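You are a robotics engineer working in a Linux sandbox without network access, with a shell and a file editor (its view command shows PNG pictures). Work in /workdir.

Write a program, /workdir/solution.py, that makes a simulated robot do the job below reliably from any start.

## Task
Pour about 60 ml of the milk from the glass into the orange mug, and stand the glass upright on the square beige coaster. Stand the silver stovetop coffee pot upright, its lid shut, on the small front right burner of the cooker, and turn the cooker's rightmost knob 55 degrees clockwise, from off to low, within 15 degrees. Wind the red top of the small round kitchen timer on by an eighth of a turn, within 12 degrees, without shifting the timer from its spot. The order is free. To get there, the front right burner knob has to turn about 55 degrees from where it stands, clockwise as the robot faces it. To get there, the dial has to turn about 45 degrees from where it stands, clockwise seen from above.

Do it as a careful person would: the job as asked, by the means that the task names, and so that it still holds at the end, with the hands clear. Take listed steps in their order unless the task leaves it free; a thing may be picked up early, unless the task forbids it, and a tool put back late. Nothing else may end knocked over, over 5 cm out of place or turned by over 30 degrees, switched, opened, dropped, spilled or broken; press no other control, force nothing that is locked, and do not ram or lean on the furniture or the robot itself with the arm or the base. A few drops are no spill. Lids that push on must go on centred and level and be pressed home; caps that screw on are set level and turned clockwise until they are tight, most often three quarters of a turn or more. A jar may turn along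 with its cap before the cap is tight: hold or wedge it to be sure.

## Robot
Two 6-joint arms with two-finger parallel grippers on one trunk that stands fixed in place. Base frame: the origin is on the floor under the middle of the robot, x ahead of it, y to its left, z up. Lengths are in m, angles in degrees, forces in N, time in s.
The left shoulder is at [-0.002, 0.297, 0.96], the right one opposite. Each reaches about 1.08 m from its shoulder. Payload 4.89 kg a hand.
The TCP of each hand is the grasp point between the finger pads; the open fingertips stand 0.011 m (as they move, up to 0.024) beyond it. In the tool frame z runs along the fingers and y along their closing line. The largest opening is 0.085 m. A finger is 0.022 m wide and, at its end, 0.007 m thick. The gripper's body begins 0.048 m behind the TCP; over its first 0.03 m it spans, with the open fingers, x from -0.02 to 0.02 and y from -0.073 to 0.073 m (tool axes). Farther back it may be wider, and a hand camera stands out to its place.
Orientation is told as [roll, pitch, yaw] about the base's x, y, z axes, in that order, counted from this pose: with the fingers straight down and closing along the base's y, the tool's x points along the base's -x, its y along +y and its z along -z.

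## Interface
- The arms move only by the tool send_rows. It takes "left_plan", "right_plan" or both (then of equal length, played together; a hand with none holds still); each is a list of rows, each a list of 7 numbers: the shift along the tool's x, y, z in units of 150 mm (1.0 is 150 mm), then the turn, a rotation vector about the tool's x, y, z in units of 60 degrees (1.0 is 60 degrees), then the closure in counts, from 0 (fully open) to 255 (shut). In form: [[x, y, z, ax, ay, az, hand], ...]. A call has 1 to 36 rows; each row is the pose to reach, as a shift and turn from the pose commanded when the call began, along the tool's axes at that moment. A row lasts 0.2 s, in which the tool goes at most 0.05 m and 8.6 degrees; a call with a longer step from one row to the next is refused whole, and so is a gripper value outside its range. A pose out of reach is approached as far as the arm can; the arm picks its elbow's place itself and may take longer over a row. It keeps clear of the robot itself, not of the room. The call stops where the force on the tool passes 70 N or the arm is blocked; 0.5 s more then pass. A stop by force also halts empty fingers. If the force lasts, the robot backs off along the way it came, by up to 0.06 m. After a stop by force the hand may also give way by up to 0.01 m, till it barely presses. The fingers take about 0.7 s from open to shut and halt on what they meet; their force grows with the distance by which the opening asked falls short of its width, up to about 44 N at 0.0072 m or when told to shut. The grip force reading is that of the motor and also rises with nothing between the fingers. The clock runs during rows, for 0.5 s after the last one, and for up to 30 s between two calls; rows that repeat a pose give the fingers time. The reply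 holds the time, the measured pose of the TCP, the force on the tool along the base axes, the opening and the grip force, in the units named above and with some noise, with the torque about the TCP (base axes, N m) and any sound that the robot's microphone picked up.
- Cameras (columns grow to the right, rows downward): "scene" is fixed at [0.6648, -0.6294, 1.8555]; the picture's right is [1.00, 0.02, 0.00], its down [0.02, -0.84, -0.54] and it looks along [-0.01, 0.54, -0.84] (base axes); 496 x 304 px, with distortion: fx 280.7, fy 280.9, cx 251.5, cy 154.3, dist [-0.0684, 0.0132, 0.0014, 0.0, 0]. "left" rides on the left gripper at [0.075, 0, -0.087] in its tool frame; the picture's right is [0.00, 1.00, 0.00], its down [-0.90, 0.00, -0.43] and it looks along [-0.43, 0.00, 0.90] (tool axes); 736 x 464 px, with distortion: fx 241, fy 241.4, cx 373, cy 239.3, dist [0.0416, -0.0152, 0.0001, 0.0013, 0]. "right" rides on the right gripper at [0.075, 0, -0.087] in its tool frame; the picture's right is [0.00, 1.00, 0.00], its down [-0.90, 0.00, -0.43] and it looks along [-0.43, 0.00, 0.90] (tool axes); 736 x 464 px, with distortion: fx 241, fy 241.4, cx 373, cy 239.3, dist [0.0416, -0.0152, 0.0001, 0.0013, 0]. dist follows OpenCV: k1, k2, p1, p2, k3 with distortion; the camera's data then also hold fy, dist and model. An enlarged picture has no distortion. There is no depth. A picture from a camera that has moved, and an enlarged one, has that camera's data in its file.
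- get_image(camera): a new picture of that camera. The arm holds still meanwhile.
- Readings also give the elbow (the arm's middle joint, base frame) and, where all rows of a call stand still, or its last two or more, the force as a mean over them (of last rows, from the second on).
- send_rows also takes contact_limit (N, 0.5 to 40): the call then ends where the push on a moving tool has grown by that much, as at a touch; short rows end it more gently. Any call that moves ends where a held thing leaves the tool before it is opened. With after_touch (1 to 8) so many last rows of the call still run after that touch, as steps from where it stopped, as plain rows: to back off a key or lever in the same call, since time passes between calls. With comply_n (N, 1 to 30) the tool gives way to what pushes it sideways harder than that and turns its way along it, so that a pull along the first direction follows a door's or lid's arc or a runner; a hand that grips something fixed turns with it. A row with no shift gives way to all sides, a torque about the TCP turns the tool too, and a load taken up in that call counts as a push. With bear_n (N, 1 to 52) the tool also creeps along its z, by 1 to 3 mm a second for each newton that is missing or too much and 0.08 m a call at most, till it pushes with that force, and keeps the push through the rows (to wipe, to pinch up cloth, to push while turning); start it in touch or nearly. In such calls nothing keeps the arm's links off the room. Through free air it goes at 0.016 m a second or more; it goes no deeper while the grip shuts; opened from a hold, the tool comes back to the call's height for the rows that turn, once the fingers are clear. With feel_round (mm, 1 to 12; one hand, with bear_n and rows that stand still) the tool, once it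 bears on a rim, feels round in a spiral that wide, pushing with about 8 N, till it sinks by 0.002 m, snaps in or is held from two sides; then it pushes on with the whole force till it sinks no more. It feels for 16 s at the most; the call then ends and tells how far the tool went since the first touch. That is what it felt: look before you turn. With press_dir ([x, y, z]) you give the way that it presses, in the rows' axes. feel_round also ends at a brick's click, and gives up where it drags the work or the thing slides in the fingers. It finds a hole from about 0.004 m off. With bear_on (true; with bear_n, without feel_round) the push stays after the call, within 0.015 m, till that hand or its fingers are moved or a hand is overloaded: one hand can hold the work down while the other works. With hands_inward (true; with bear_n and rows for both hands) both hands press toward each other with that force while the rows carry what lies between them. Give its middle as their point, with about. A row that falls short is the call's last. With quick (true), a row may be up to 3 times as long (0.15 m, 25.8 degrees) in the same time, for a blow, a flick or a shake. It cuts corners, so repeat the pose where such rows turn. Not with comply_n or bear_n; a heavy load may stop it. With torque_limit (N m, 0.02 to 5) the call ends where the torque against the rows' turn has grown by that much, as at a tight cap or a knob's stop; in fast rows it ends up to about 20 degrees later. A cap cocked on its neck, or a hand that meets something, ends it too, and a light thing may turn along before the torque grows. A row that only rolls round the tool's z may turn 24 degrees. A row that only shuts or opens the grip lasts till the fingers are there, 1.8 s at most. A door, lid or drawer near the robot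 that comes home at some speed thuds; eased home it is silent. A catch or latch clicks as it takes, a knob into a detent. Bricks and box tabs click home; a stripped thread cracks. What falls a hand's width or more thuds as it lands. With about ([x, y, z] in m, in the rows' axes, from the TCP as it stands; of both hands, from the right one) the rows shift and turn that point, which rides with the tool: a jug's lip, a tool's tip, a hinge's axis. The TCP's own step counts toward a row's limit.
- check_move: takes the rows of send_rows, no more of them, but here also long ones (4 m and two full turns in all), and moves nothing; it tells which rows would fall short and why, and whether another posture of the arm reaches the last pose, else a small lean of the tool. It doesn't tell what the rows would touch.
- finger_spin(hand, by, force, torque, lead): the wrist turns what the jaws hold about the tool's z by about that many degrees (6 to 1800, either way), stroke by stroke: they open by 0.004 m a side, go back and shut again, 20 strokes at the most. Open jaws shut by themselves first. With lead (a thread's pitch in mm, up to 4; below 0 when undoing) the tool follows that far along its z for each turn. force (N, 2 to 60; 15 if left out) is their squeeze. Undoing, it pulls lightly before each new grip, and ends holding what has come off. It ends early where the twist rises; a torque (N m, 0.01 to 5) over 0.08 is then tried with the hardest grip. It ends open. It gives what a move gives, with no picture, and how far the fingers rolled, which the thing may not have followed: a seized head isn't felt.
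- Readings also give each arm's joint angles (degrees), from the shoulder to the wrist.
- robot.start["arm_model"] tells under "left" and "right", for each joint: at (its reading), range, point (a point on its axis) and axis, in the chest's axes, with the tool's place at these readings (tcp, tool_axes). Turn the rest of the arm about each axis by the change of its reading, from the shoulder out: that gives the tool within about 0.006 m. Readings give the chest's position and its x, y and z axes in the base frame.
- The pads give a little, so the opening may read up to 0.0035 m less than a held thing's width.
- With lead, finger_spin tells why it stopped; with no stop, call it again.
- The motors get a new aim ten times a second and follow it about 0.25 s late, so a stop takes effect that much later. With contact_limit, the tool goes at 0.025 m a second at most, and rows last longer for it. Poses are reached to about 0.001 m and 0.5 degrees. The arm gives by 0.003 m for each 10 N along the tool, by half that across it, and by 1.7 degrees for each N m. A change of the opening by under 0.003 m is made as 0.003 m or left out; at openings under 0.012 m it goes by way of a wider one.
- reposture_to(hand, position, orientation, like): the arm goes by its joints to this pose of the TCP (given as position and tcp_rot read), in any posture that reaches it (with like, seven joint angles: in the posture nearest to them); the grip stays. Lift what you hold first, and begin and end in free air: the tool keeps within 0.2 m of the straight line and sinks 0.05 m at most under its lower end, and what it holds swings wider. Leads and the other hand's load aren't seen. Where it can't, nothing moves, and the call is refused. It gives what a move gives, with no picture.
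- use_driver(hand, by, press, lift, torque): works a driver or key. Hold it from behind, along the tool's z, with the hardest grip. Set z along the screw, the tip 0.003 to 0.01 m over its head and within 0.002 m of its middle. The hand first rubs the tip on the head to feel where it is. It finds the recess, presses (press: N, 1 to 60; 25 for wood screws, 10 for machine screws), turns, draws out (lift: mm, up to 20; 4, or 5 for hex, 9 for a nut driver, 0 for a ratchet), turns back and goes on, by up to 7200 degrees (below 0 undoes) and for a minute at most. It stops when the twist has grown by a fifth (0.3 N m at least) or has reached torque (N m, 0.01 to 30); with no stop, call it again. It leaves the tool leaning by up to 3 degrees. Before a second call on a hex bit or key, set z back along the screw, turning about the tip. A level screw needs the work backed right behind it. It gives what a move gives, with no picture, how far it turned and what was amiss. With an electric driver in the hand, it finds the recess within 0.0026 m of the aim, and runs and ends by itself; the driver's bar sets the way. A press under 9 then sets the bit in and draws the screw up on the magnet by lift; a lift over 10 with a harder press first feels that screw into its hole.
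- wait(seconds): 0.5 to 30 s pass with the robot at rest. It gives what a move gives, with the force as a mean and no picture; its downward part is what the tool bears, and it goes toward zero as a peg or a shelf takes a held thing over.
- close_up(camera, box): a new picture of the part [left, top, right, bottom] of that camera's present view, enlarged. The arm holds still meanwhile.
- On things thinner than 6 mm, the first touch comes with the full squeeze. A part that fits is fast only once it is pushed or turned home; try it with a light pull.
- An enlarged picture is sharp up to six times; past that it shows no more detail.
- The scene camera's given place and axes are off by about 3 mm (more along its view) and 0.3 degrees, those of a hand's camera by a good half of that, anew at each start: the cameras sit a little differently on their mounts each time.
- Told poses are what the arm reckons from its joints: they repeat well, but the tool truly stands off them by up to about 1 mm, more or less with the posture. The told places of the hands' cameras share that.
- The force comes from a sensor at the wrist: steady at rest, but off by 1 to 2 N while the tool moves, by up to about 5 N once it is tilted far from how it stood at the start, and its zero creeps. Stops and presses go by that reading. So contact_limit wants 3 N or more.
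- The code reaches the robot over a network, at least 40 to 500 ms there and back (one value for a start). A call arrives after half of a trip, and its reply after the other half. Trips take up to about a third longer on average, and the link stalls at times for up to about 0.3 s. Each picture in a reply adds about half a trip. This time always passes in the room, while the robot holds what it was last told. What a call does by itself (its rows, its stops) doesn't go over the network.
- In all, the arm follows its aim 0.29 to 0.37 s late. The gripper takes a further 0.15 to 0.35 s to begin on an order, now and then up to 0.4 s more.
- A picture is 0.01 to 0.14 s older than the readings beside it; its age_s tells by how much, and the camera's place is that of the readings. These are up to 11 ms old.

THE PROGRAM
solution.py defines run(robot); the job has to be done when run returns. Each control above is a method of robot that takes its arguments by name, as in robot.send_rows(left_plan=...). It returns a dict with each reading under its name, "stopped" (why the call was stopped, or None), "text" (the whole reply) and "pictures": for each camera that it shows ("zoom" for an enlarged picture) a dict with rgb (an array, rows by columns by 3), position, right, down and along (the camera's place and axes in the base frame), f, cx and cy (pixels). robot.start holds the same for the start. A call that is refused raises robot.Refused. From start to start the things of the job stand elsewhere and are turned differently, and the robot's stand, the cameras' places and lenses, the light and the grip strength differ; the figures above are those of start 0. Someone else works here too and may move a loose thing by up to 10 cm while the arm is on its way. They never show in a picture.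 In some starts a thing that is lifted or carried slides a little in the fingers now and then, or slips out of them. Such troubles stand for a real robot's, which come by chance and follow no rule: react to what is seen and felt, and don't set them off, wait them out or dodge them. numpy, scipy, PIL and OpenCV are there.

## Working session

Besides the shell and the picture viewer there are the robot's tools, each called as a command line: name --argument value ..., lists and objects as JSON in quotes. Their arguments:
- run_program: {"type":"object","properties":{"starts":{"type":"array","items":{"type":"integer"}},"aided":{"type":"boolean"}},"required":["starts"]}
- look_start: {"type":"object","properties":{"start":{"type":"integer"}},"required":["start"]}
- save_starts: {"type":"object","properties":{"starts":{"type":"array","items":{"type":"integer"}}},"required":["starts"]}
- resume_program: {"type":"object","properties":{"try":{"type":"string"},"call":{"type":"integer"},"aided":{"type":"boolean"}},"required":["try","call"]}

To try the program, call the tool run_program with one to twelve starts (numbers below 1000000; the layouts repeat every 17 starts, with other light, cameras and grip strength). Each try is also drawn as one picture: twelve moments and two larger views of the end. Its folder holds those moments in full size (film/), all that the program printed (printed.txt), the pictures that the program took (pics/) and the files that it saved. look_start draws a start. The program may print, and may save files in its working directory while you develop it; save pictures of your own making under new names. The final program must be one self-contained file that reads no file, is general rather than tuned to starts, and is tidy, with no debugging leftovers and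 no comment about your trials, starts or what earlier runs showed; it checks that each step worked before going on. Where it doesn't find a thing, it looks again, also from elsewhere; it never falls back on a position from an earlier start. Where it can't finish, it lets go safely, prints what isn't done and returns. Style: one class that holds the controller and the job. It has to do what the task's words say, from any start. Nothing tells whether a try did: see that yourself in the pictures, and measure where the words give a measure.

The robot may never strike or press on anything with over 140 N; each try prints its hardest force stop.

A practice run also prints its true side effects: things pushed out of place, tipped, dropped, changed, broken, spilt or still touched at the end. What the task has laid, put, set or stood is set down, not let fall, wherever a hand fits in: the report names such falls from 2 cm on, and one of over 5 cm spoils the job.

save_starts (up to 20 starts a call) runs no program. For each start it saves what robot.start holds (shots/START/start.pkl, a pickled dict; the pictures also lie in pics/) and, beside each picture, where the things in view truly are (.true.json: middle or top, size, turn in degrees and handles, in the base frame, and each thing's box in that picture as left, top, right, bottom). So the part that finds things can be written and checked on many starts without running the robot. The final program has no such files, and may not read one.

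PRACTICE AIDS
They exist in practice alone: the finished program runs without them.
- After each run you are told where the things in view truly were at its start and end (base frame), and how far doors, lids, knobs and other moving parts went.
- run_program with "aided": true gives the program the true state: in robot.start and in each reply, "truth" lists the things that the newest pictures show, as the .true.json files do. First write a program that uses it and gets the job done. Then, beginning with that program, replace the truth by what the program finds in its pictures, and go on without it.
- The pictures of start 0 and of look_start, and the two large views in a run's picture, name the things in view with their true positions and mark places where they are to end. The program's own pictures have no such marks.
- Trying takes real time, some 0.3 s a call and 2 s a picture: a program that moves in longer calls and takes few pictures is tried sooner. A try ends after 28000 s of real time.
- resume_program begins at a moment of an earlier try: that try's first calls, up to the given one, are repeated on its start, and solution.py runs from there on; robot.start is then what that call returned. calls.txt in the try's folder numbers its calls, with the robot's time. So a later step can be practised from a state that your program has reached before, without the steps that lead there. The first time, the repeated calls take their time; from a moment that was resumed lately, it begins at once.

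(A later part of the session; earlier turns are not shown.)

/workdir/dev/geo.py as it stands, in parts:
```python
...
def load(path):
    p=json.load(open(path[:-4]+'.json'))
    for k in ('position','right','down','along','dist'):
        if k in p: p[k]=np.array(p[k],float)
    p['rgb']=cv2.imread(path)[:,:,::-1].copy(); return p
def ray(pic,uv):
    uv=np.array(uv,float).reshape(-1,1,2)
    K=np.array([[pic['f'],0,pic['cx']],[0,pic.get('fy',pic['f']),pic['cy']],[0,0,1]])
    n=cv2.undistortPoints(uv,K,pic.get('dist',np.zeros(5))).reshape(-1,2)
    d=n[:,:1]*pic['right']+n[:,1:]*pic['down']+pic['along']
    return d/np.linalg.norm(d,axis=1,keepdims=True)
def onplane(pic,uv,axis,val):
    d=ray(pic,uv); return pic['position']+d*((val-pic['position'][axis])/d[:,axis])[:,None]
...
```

View /tmp/a.png

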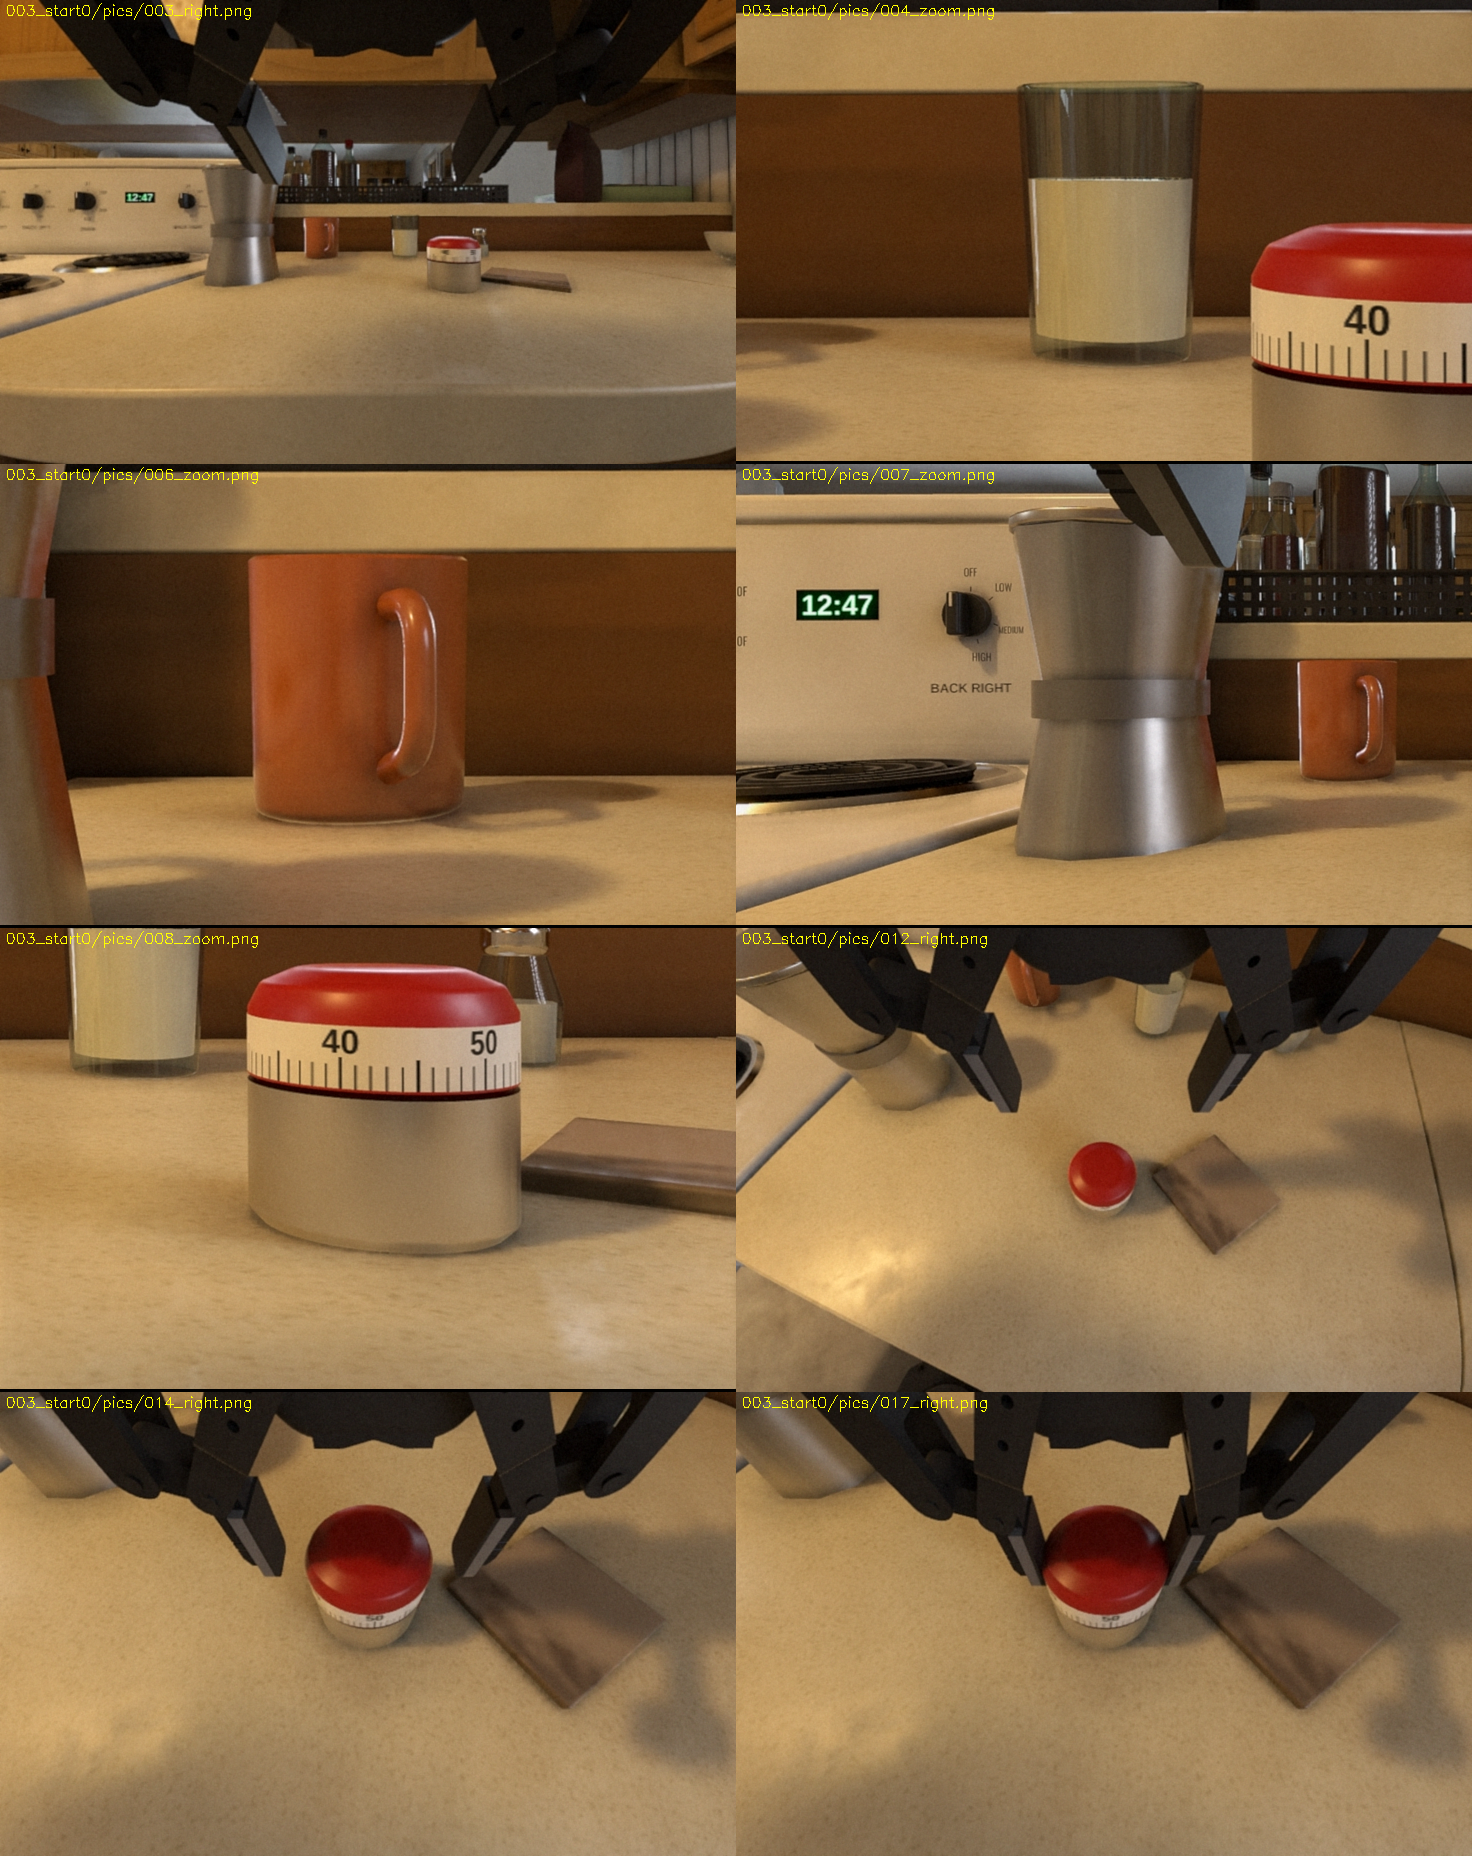

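View /tmp/b.png

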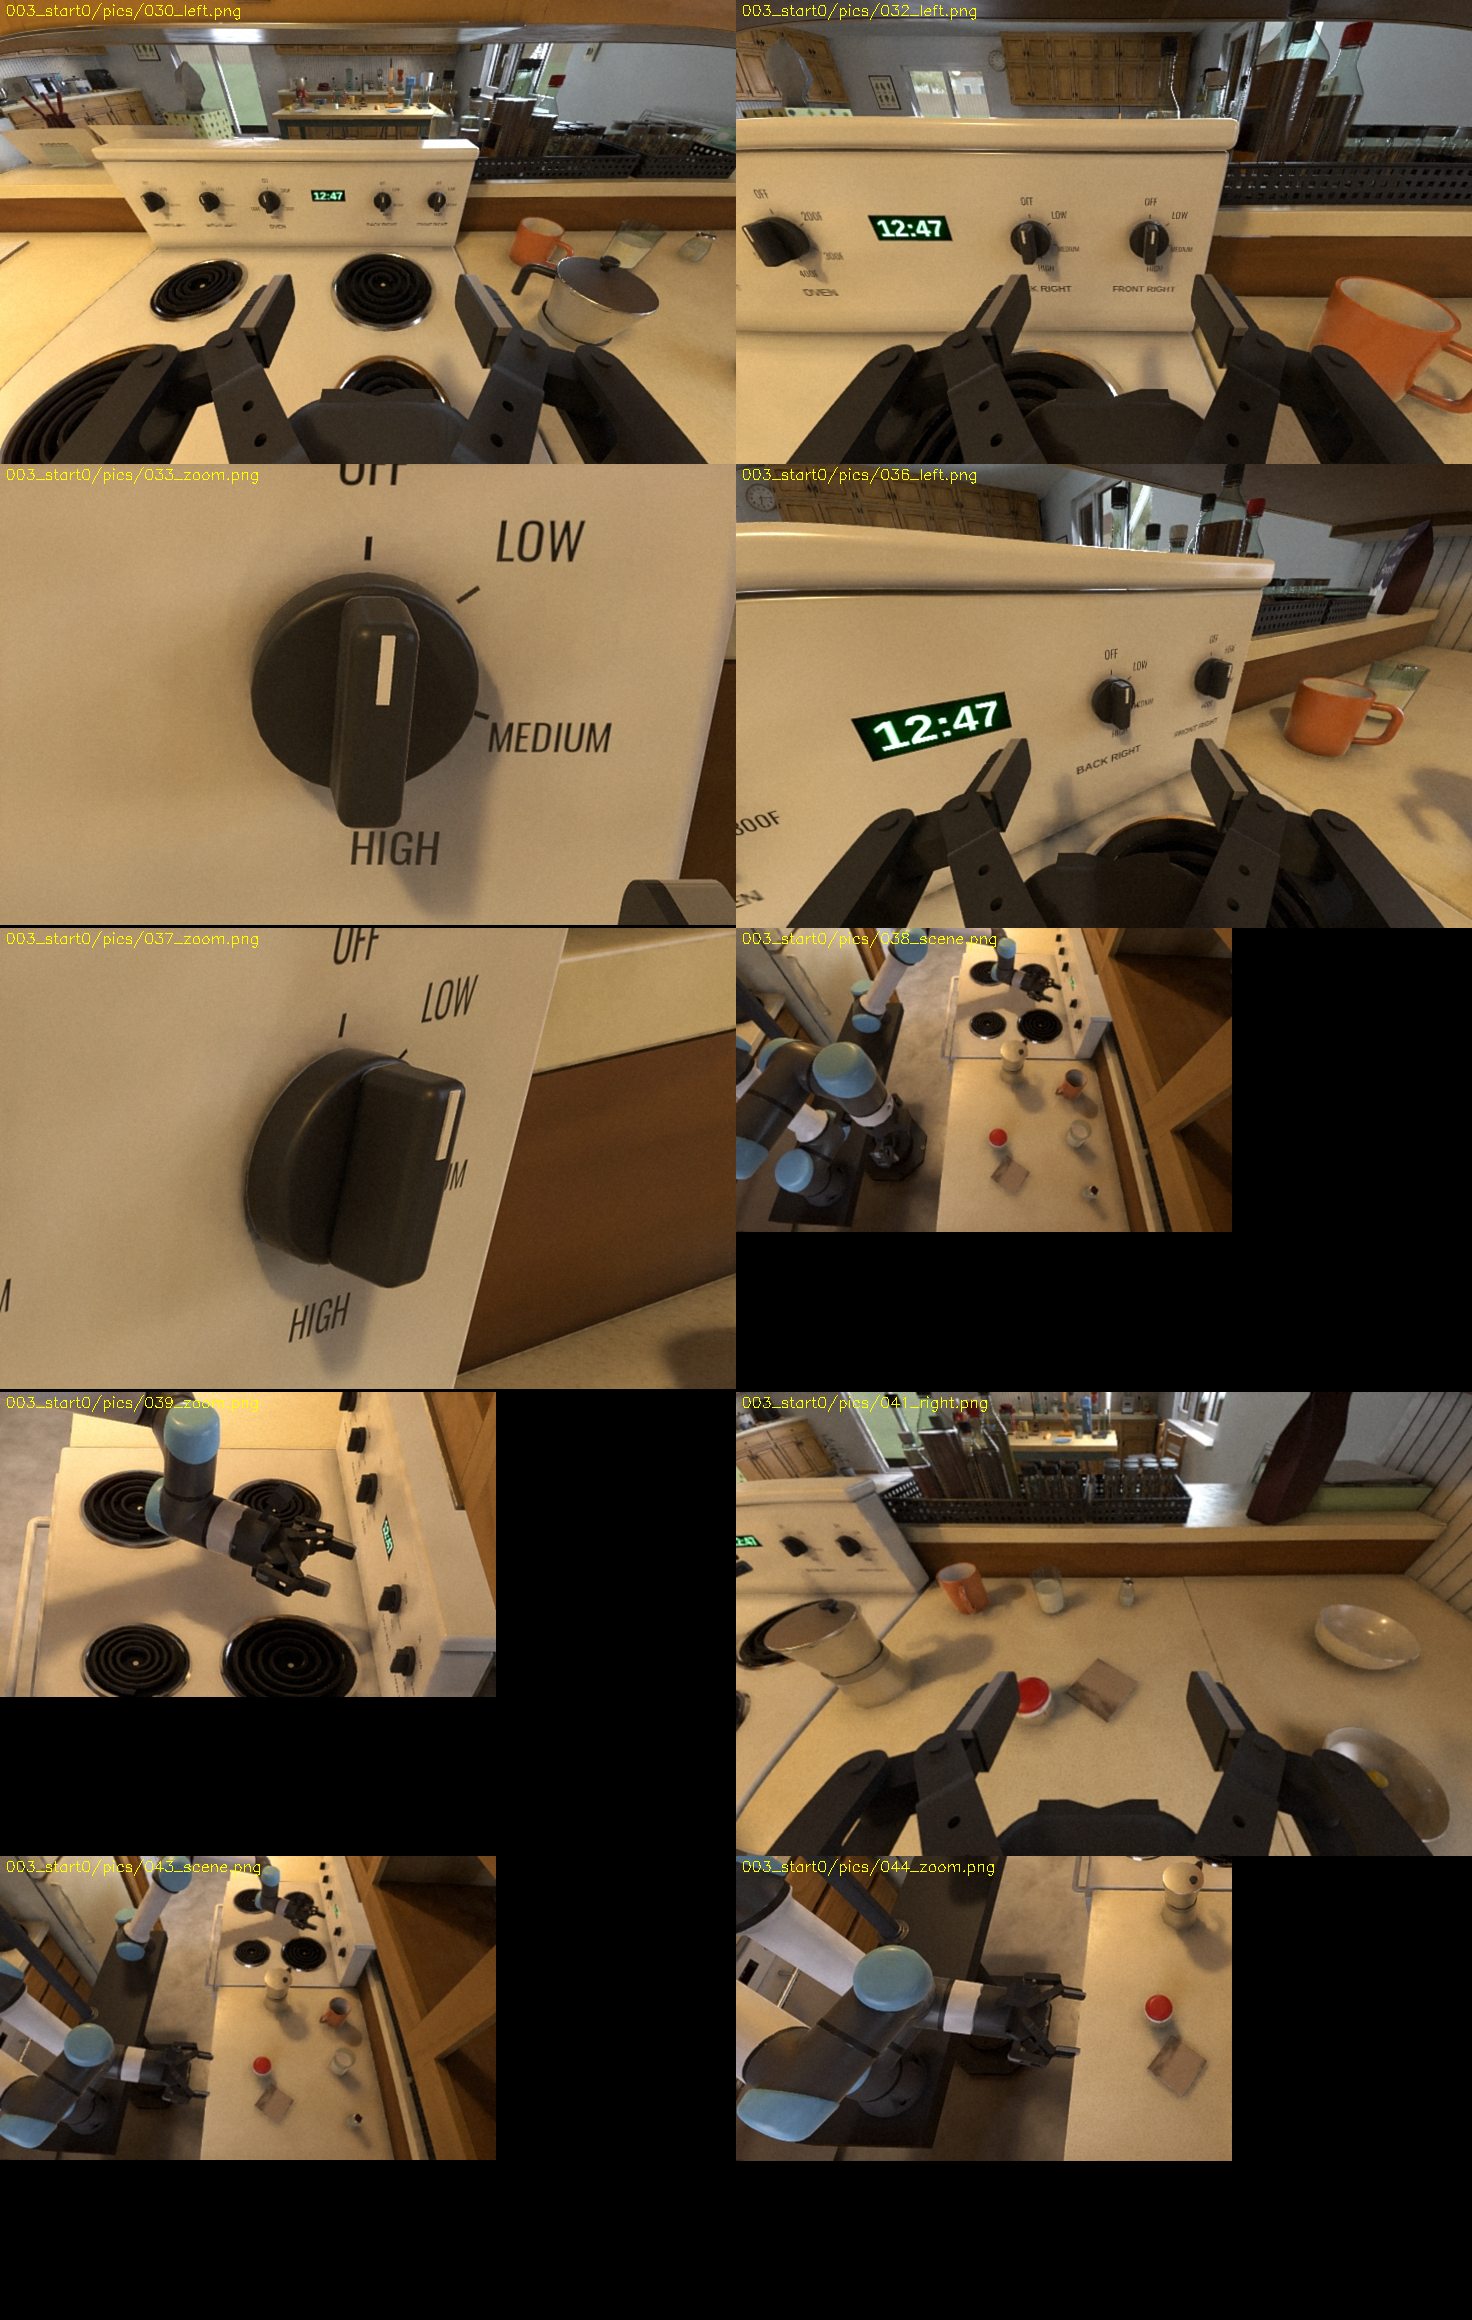

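```bash
cd /workdir; python3 -c "
import sys; sys.path.insert(0,'dev')
from geo import *
np.set_printoptions(precision=4,suppress=True)
def prof(f,c,pts,ox,oy):
    P=load(f); H,W=P['rgb'].shape[:2]
    for name,(u1,v1),(u2,v2) in pts:
        out=[]
        for u,v in ((u1,v1),(u2,v2)):
            d=ray(P,[(W-1-(u-ox),H-1-(v-oy))])[0]; o=P['position']; h=d[:2]/np.linalg.norm(d[:2])
            t=(np.array(c)-o[:2])@h; z=o[2]+t*d[2]/np.linalg.norm(d[:2]); r=np.cross(np.r_[h,0],np.r_[np.array(c)-o[:2],0])[2]
            out.append((r,z-0.91))
        print(name,'r',round(abs(out[0][0]-out[1][0])/2,4),'off',round((out[0][0]+out[1][0])/2,4),'z',round(out[0][1],4),round(out[1][1],4))
D='runs/003_start0/pics/'
prof(D+'004_zoom.png',[0.96,-0.265],[('rim',(1018,87),(1203,87)),('milk top',(1028,179),(1193,180)),('milk bot',(1037,337),(1185,339)),('foot',(1032,354),(1191,356))],736,0)
prof(D+'006_zoom.png',[0.956,-0.074],[('rim',(249,558),(467,559)),('low',(254,800),(464,802)),('foot',(256,813),(462,815))],0,464)
prof(D+'007_zoom.png',[0.757,0.025],[('rim',(1009,520),(1230,520)),('band top',(1031,681),(1211,681)),('band bot',(1031,715),(1211,713)),('waist',(1038,676),(1206,676)),('waist',(1036,720),(1207,720)),('foot',(1015,850),(1227,835))],736,464)
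prof(D+'008_zoom.png',[0.691,-0.279],[('top',(290,968),(480,968)),('sh',(259,987),(509,987)),('white top',(247,1015),(521,1019)),('gap',(248,1077),(521,1087)),('foot',(250,1212),(521,1228))],0,928)
P=load(D+'033_zoom.png');Q=load(D+'037_zoom.png')
def tri(a,b):
    d1=ray(P,[a])[0];d2=ray(Q,[b])[0];t=np.linalg.lstsq(np.c_[d1,-d2],Q['position']-P['position'],rcond=None)[0];return P['position']+t[0]*d1,Q['position']+t[1]*d2
print(tri((388,636-464),(457,1091-928)),tri((383,704-464),(441,1159-928)),tri((368,548-464),(342,1025-928)))
print(onplane(P,[(251,680-464),(478,680-464),(366,572-464)],0,1.012))
print(onplane(P,[(358,625-464),(418,625-464),(345,826-464),(402,826-464)],0,0.988))
"

```

```text
rim r 0.0336 off 0.0034 z 0.1016 0.101
milk top r 0.03 off 0.0034 z 0.0674 0.0671
milk bot r 0.0269 off 0.0034 z 0.0087 0.009
foot r 0.0289 off 0.0036 z 0.0023 0.0028
rim r 0.0394 off -0.0017 z 0.0967 0.0965
low r 0.0379 off -0.0016 z 0.0092 0.0067
foot r 0.0372 off -0.0016 z 0.0045 0.0019
rim r 0.0527 off 0.0131 z 0.1607 0.1704
band top r 0.043 off 0.0127 z 0.0806 0.0805
band bot r 0.043 off 0.0126 z 0.0634 0.0627
waist r 0.0402 off 0.0129 z 0.0832 0.0833
waist r 0.0409 off 0.0127 z 0.0608 0.0589
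foot r 0.0506 off 0.0133 z -0.0037 -0.0054
top r 0.0215 off 0.0036 z 0.0629 0.0636
sh r 0.0283 off 0.003 z 0.0581 0.0594
white top r 0.031 off 0.0028 z 0.0511 0.052
gap r 0.0309 off 0.0029 z 0.0356 0.0363
foot r 0.0306 off 0.003 z 0.002 0.0036
(array([0.9918, 0.1605, 1.067 ]), array([0.9916, 0.1605, 1.0666])) (array([0.9921, 0.1602, 1.055 ]), array([0.9919, 0.1603, 1.0545])) (array([1.0162, 0.1604, 1.0726]), array([1.0161, 0.1604, 1.0722]))
[[1.012  0.1797 1.0496]
 [1.012  0.1401 1.0497]
 [1.012  0.1611 1.0698]]
[[0.988  0.1659 1.0705]
 [0.988  0.1568 1.0705]
 [0.988  0.1655 1.0346]
 [0.988  0.1562 1.0346]]
```

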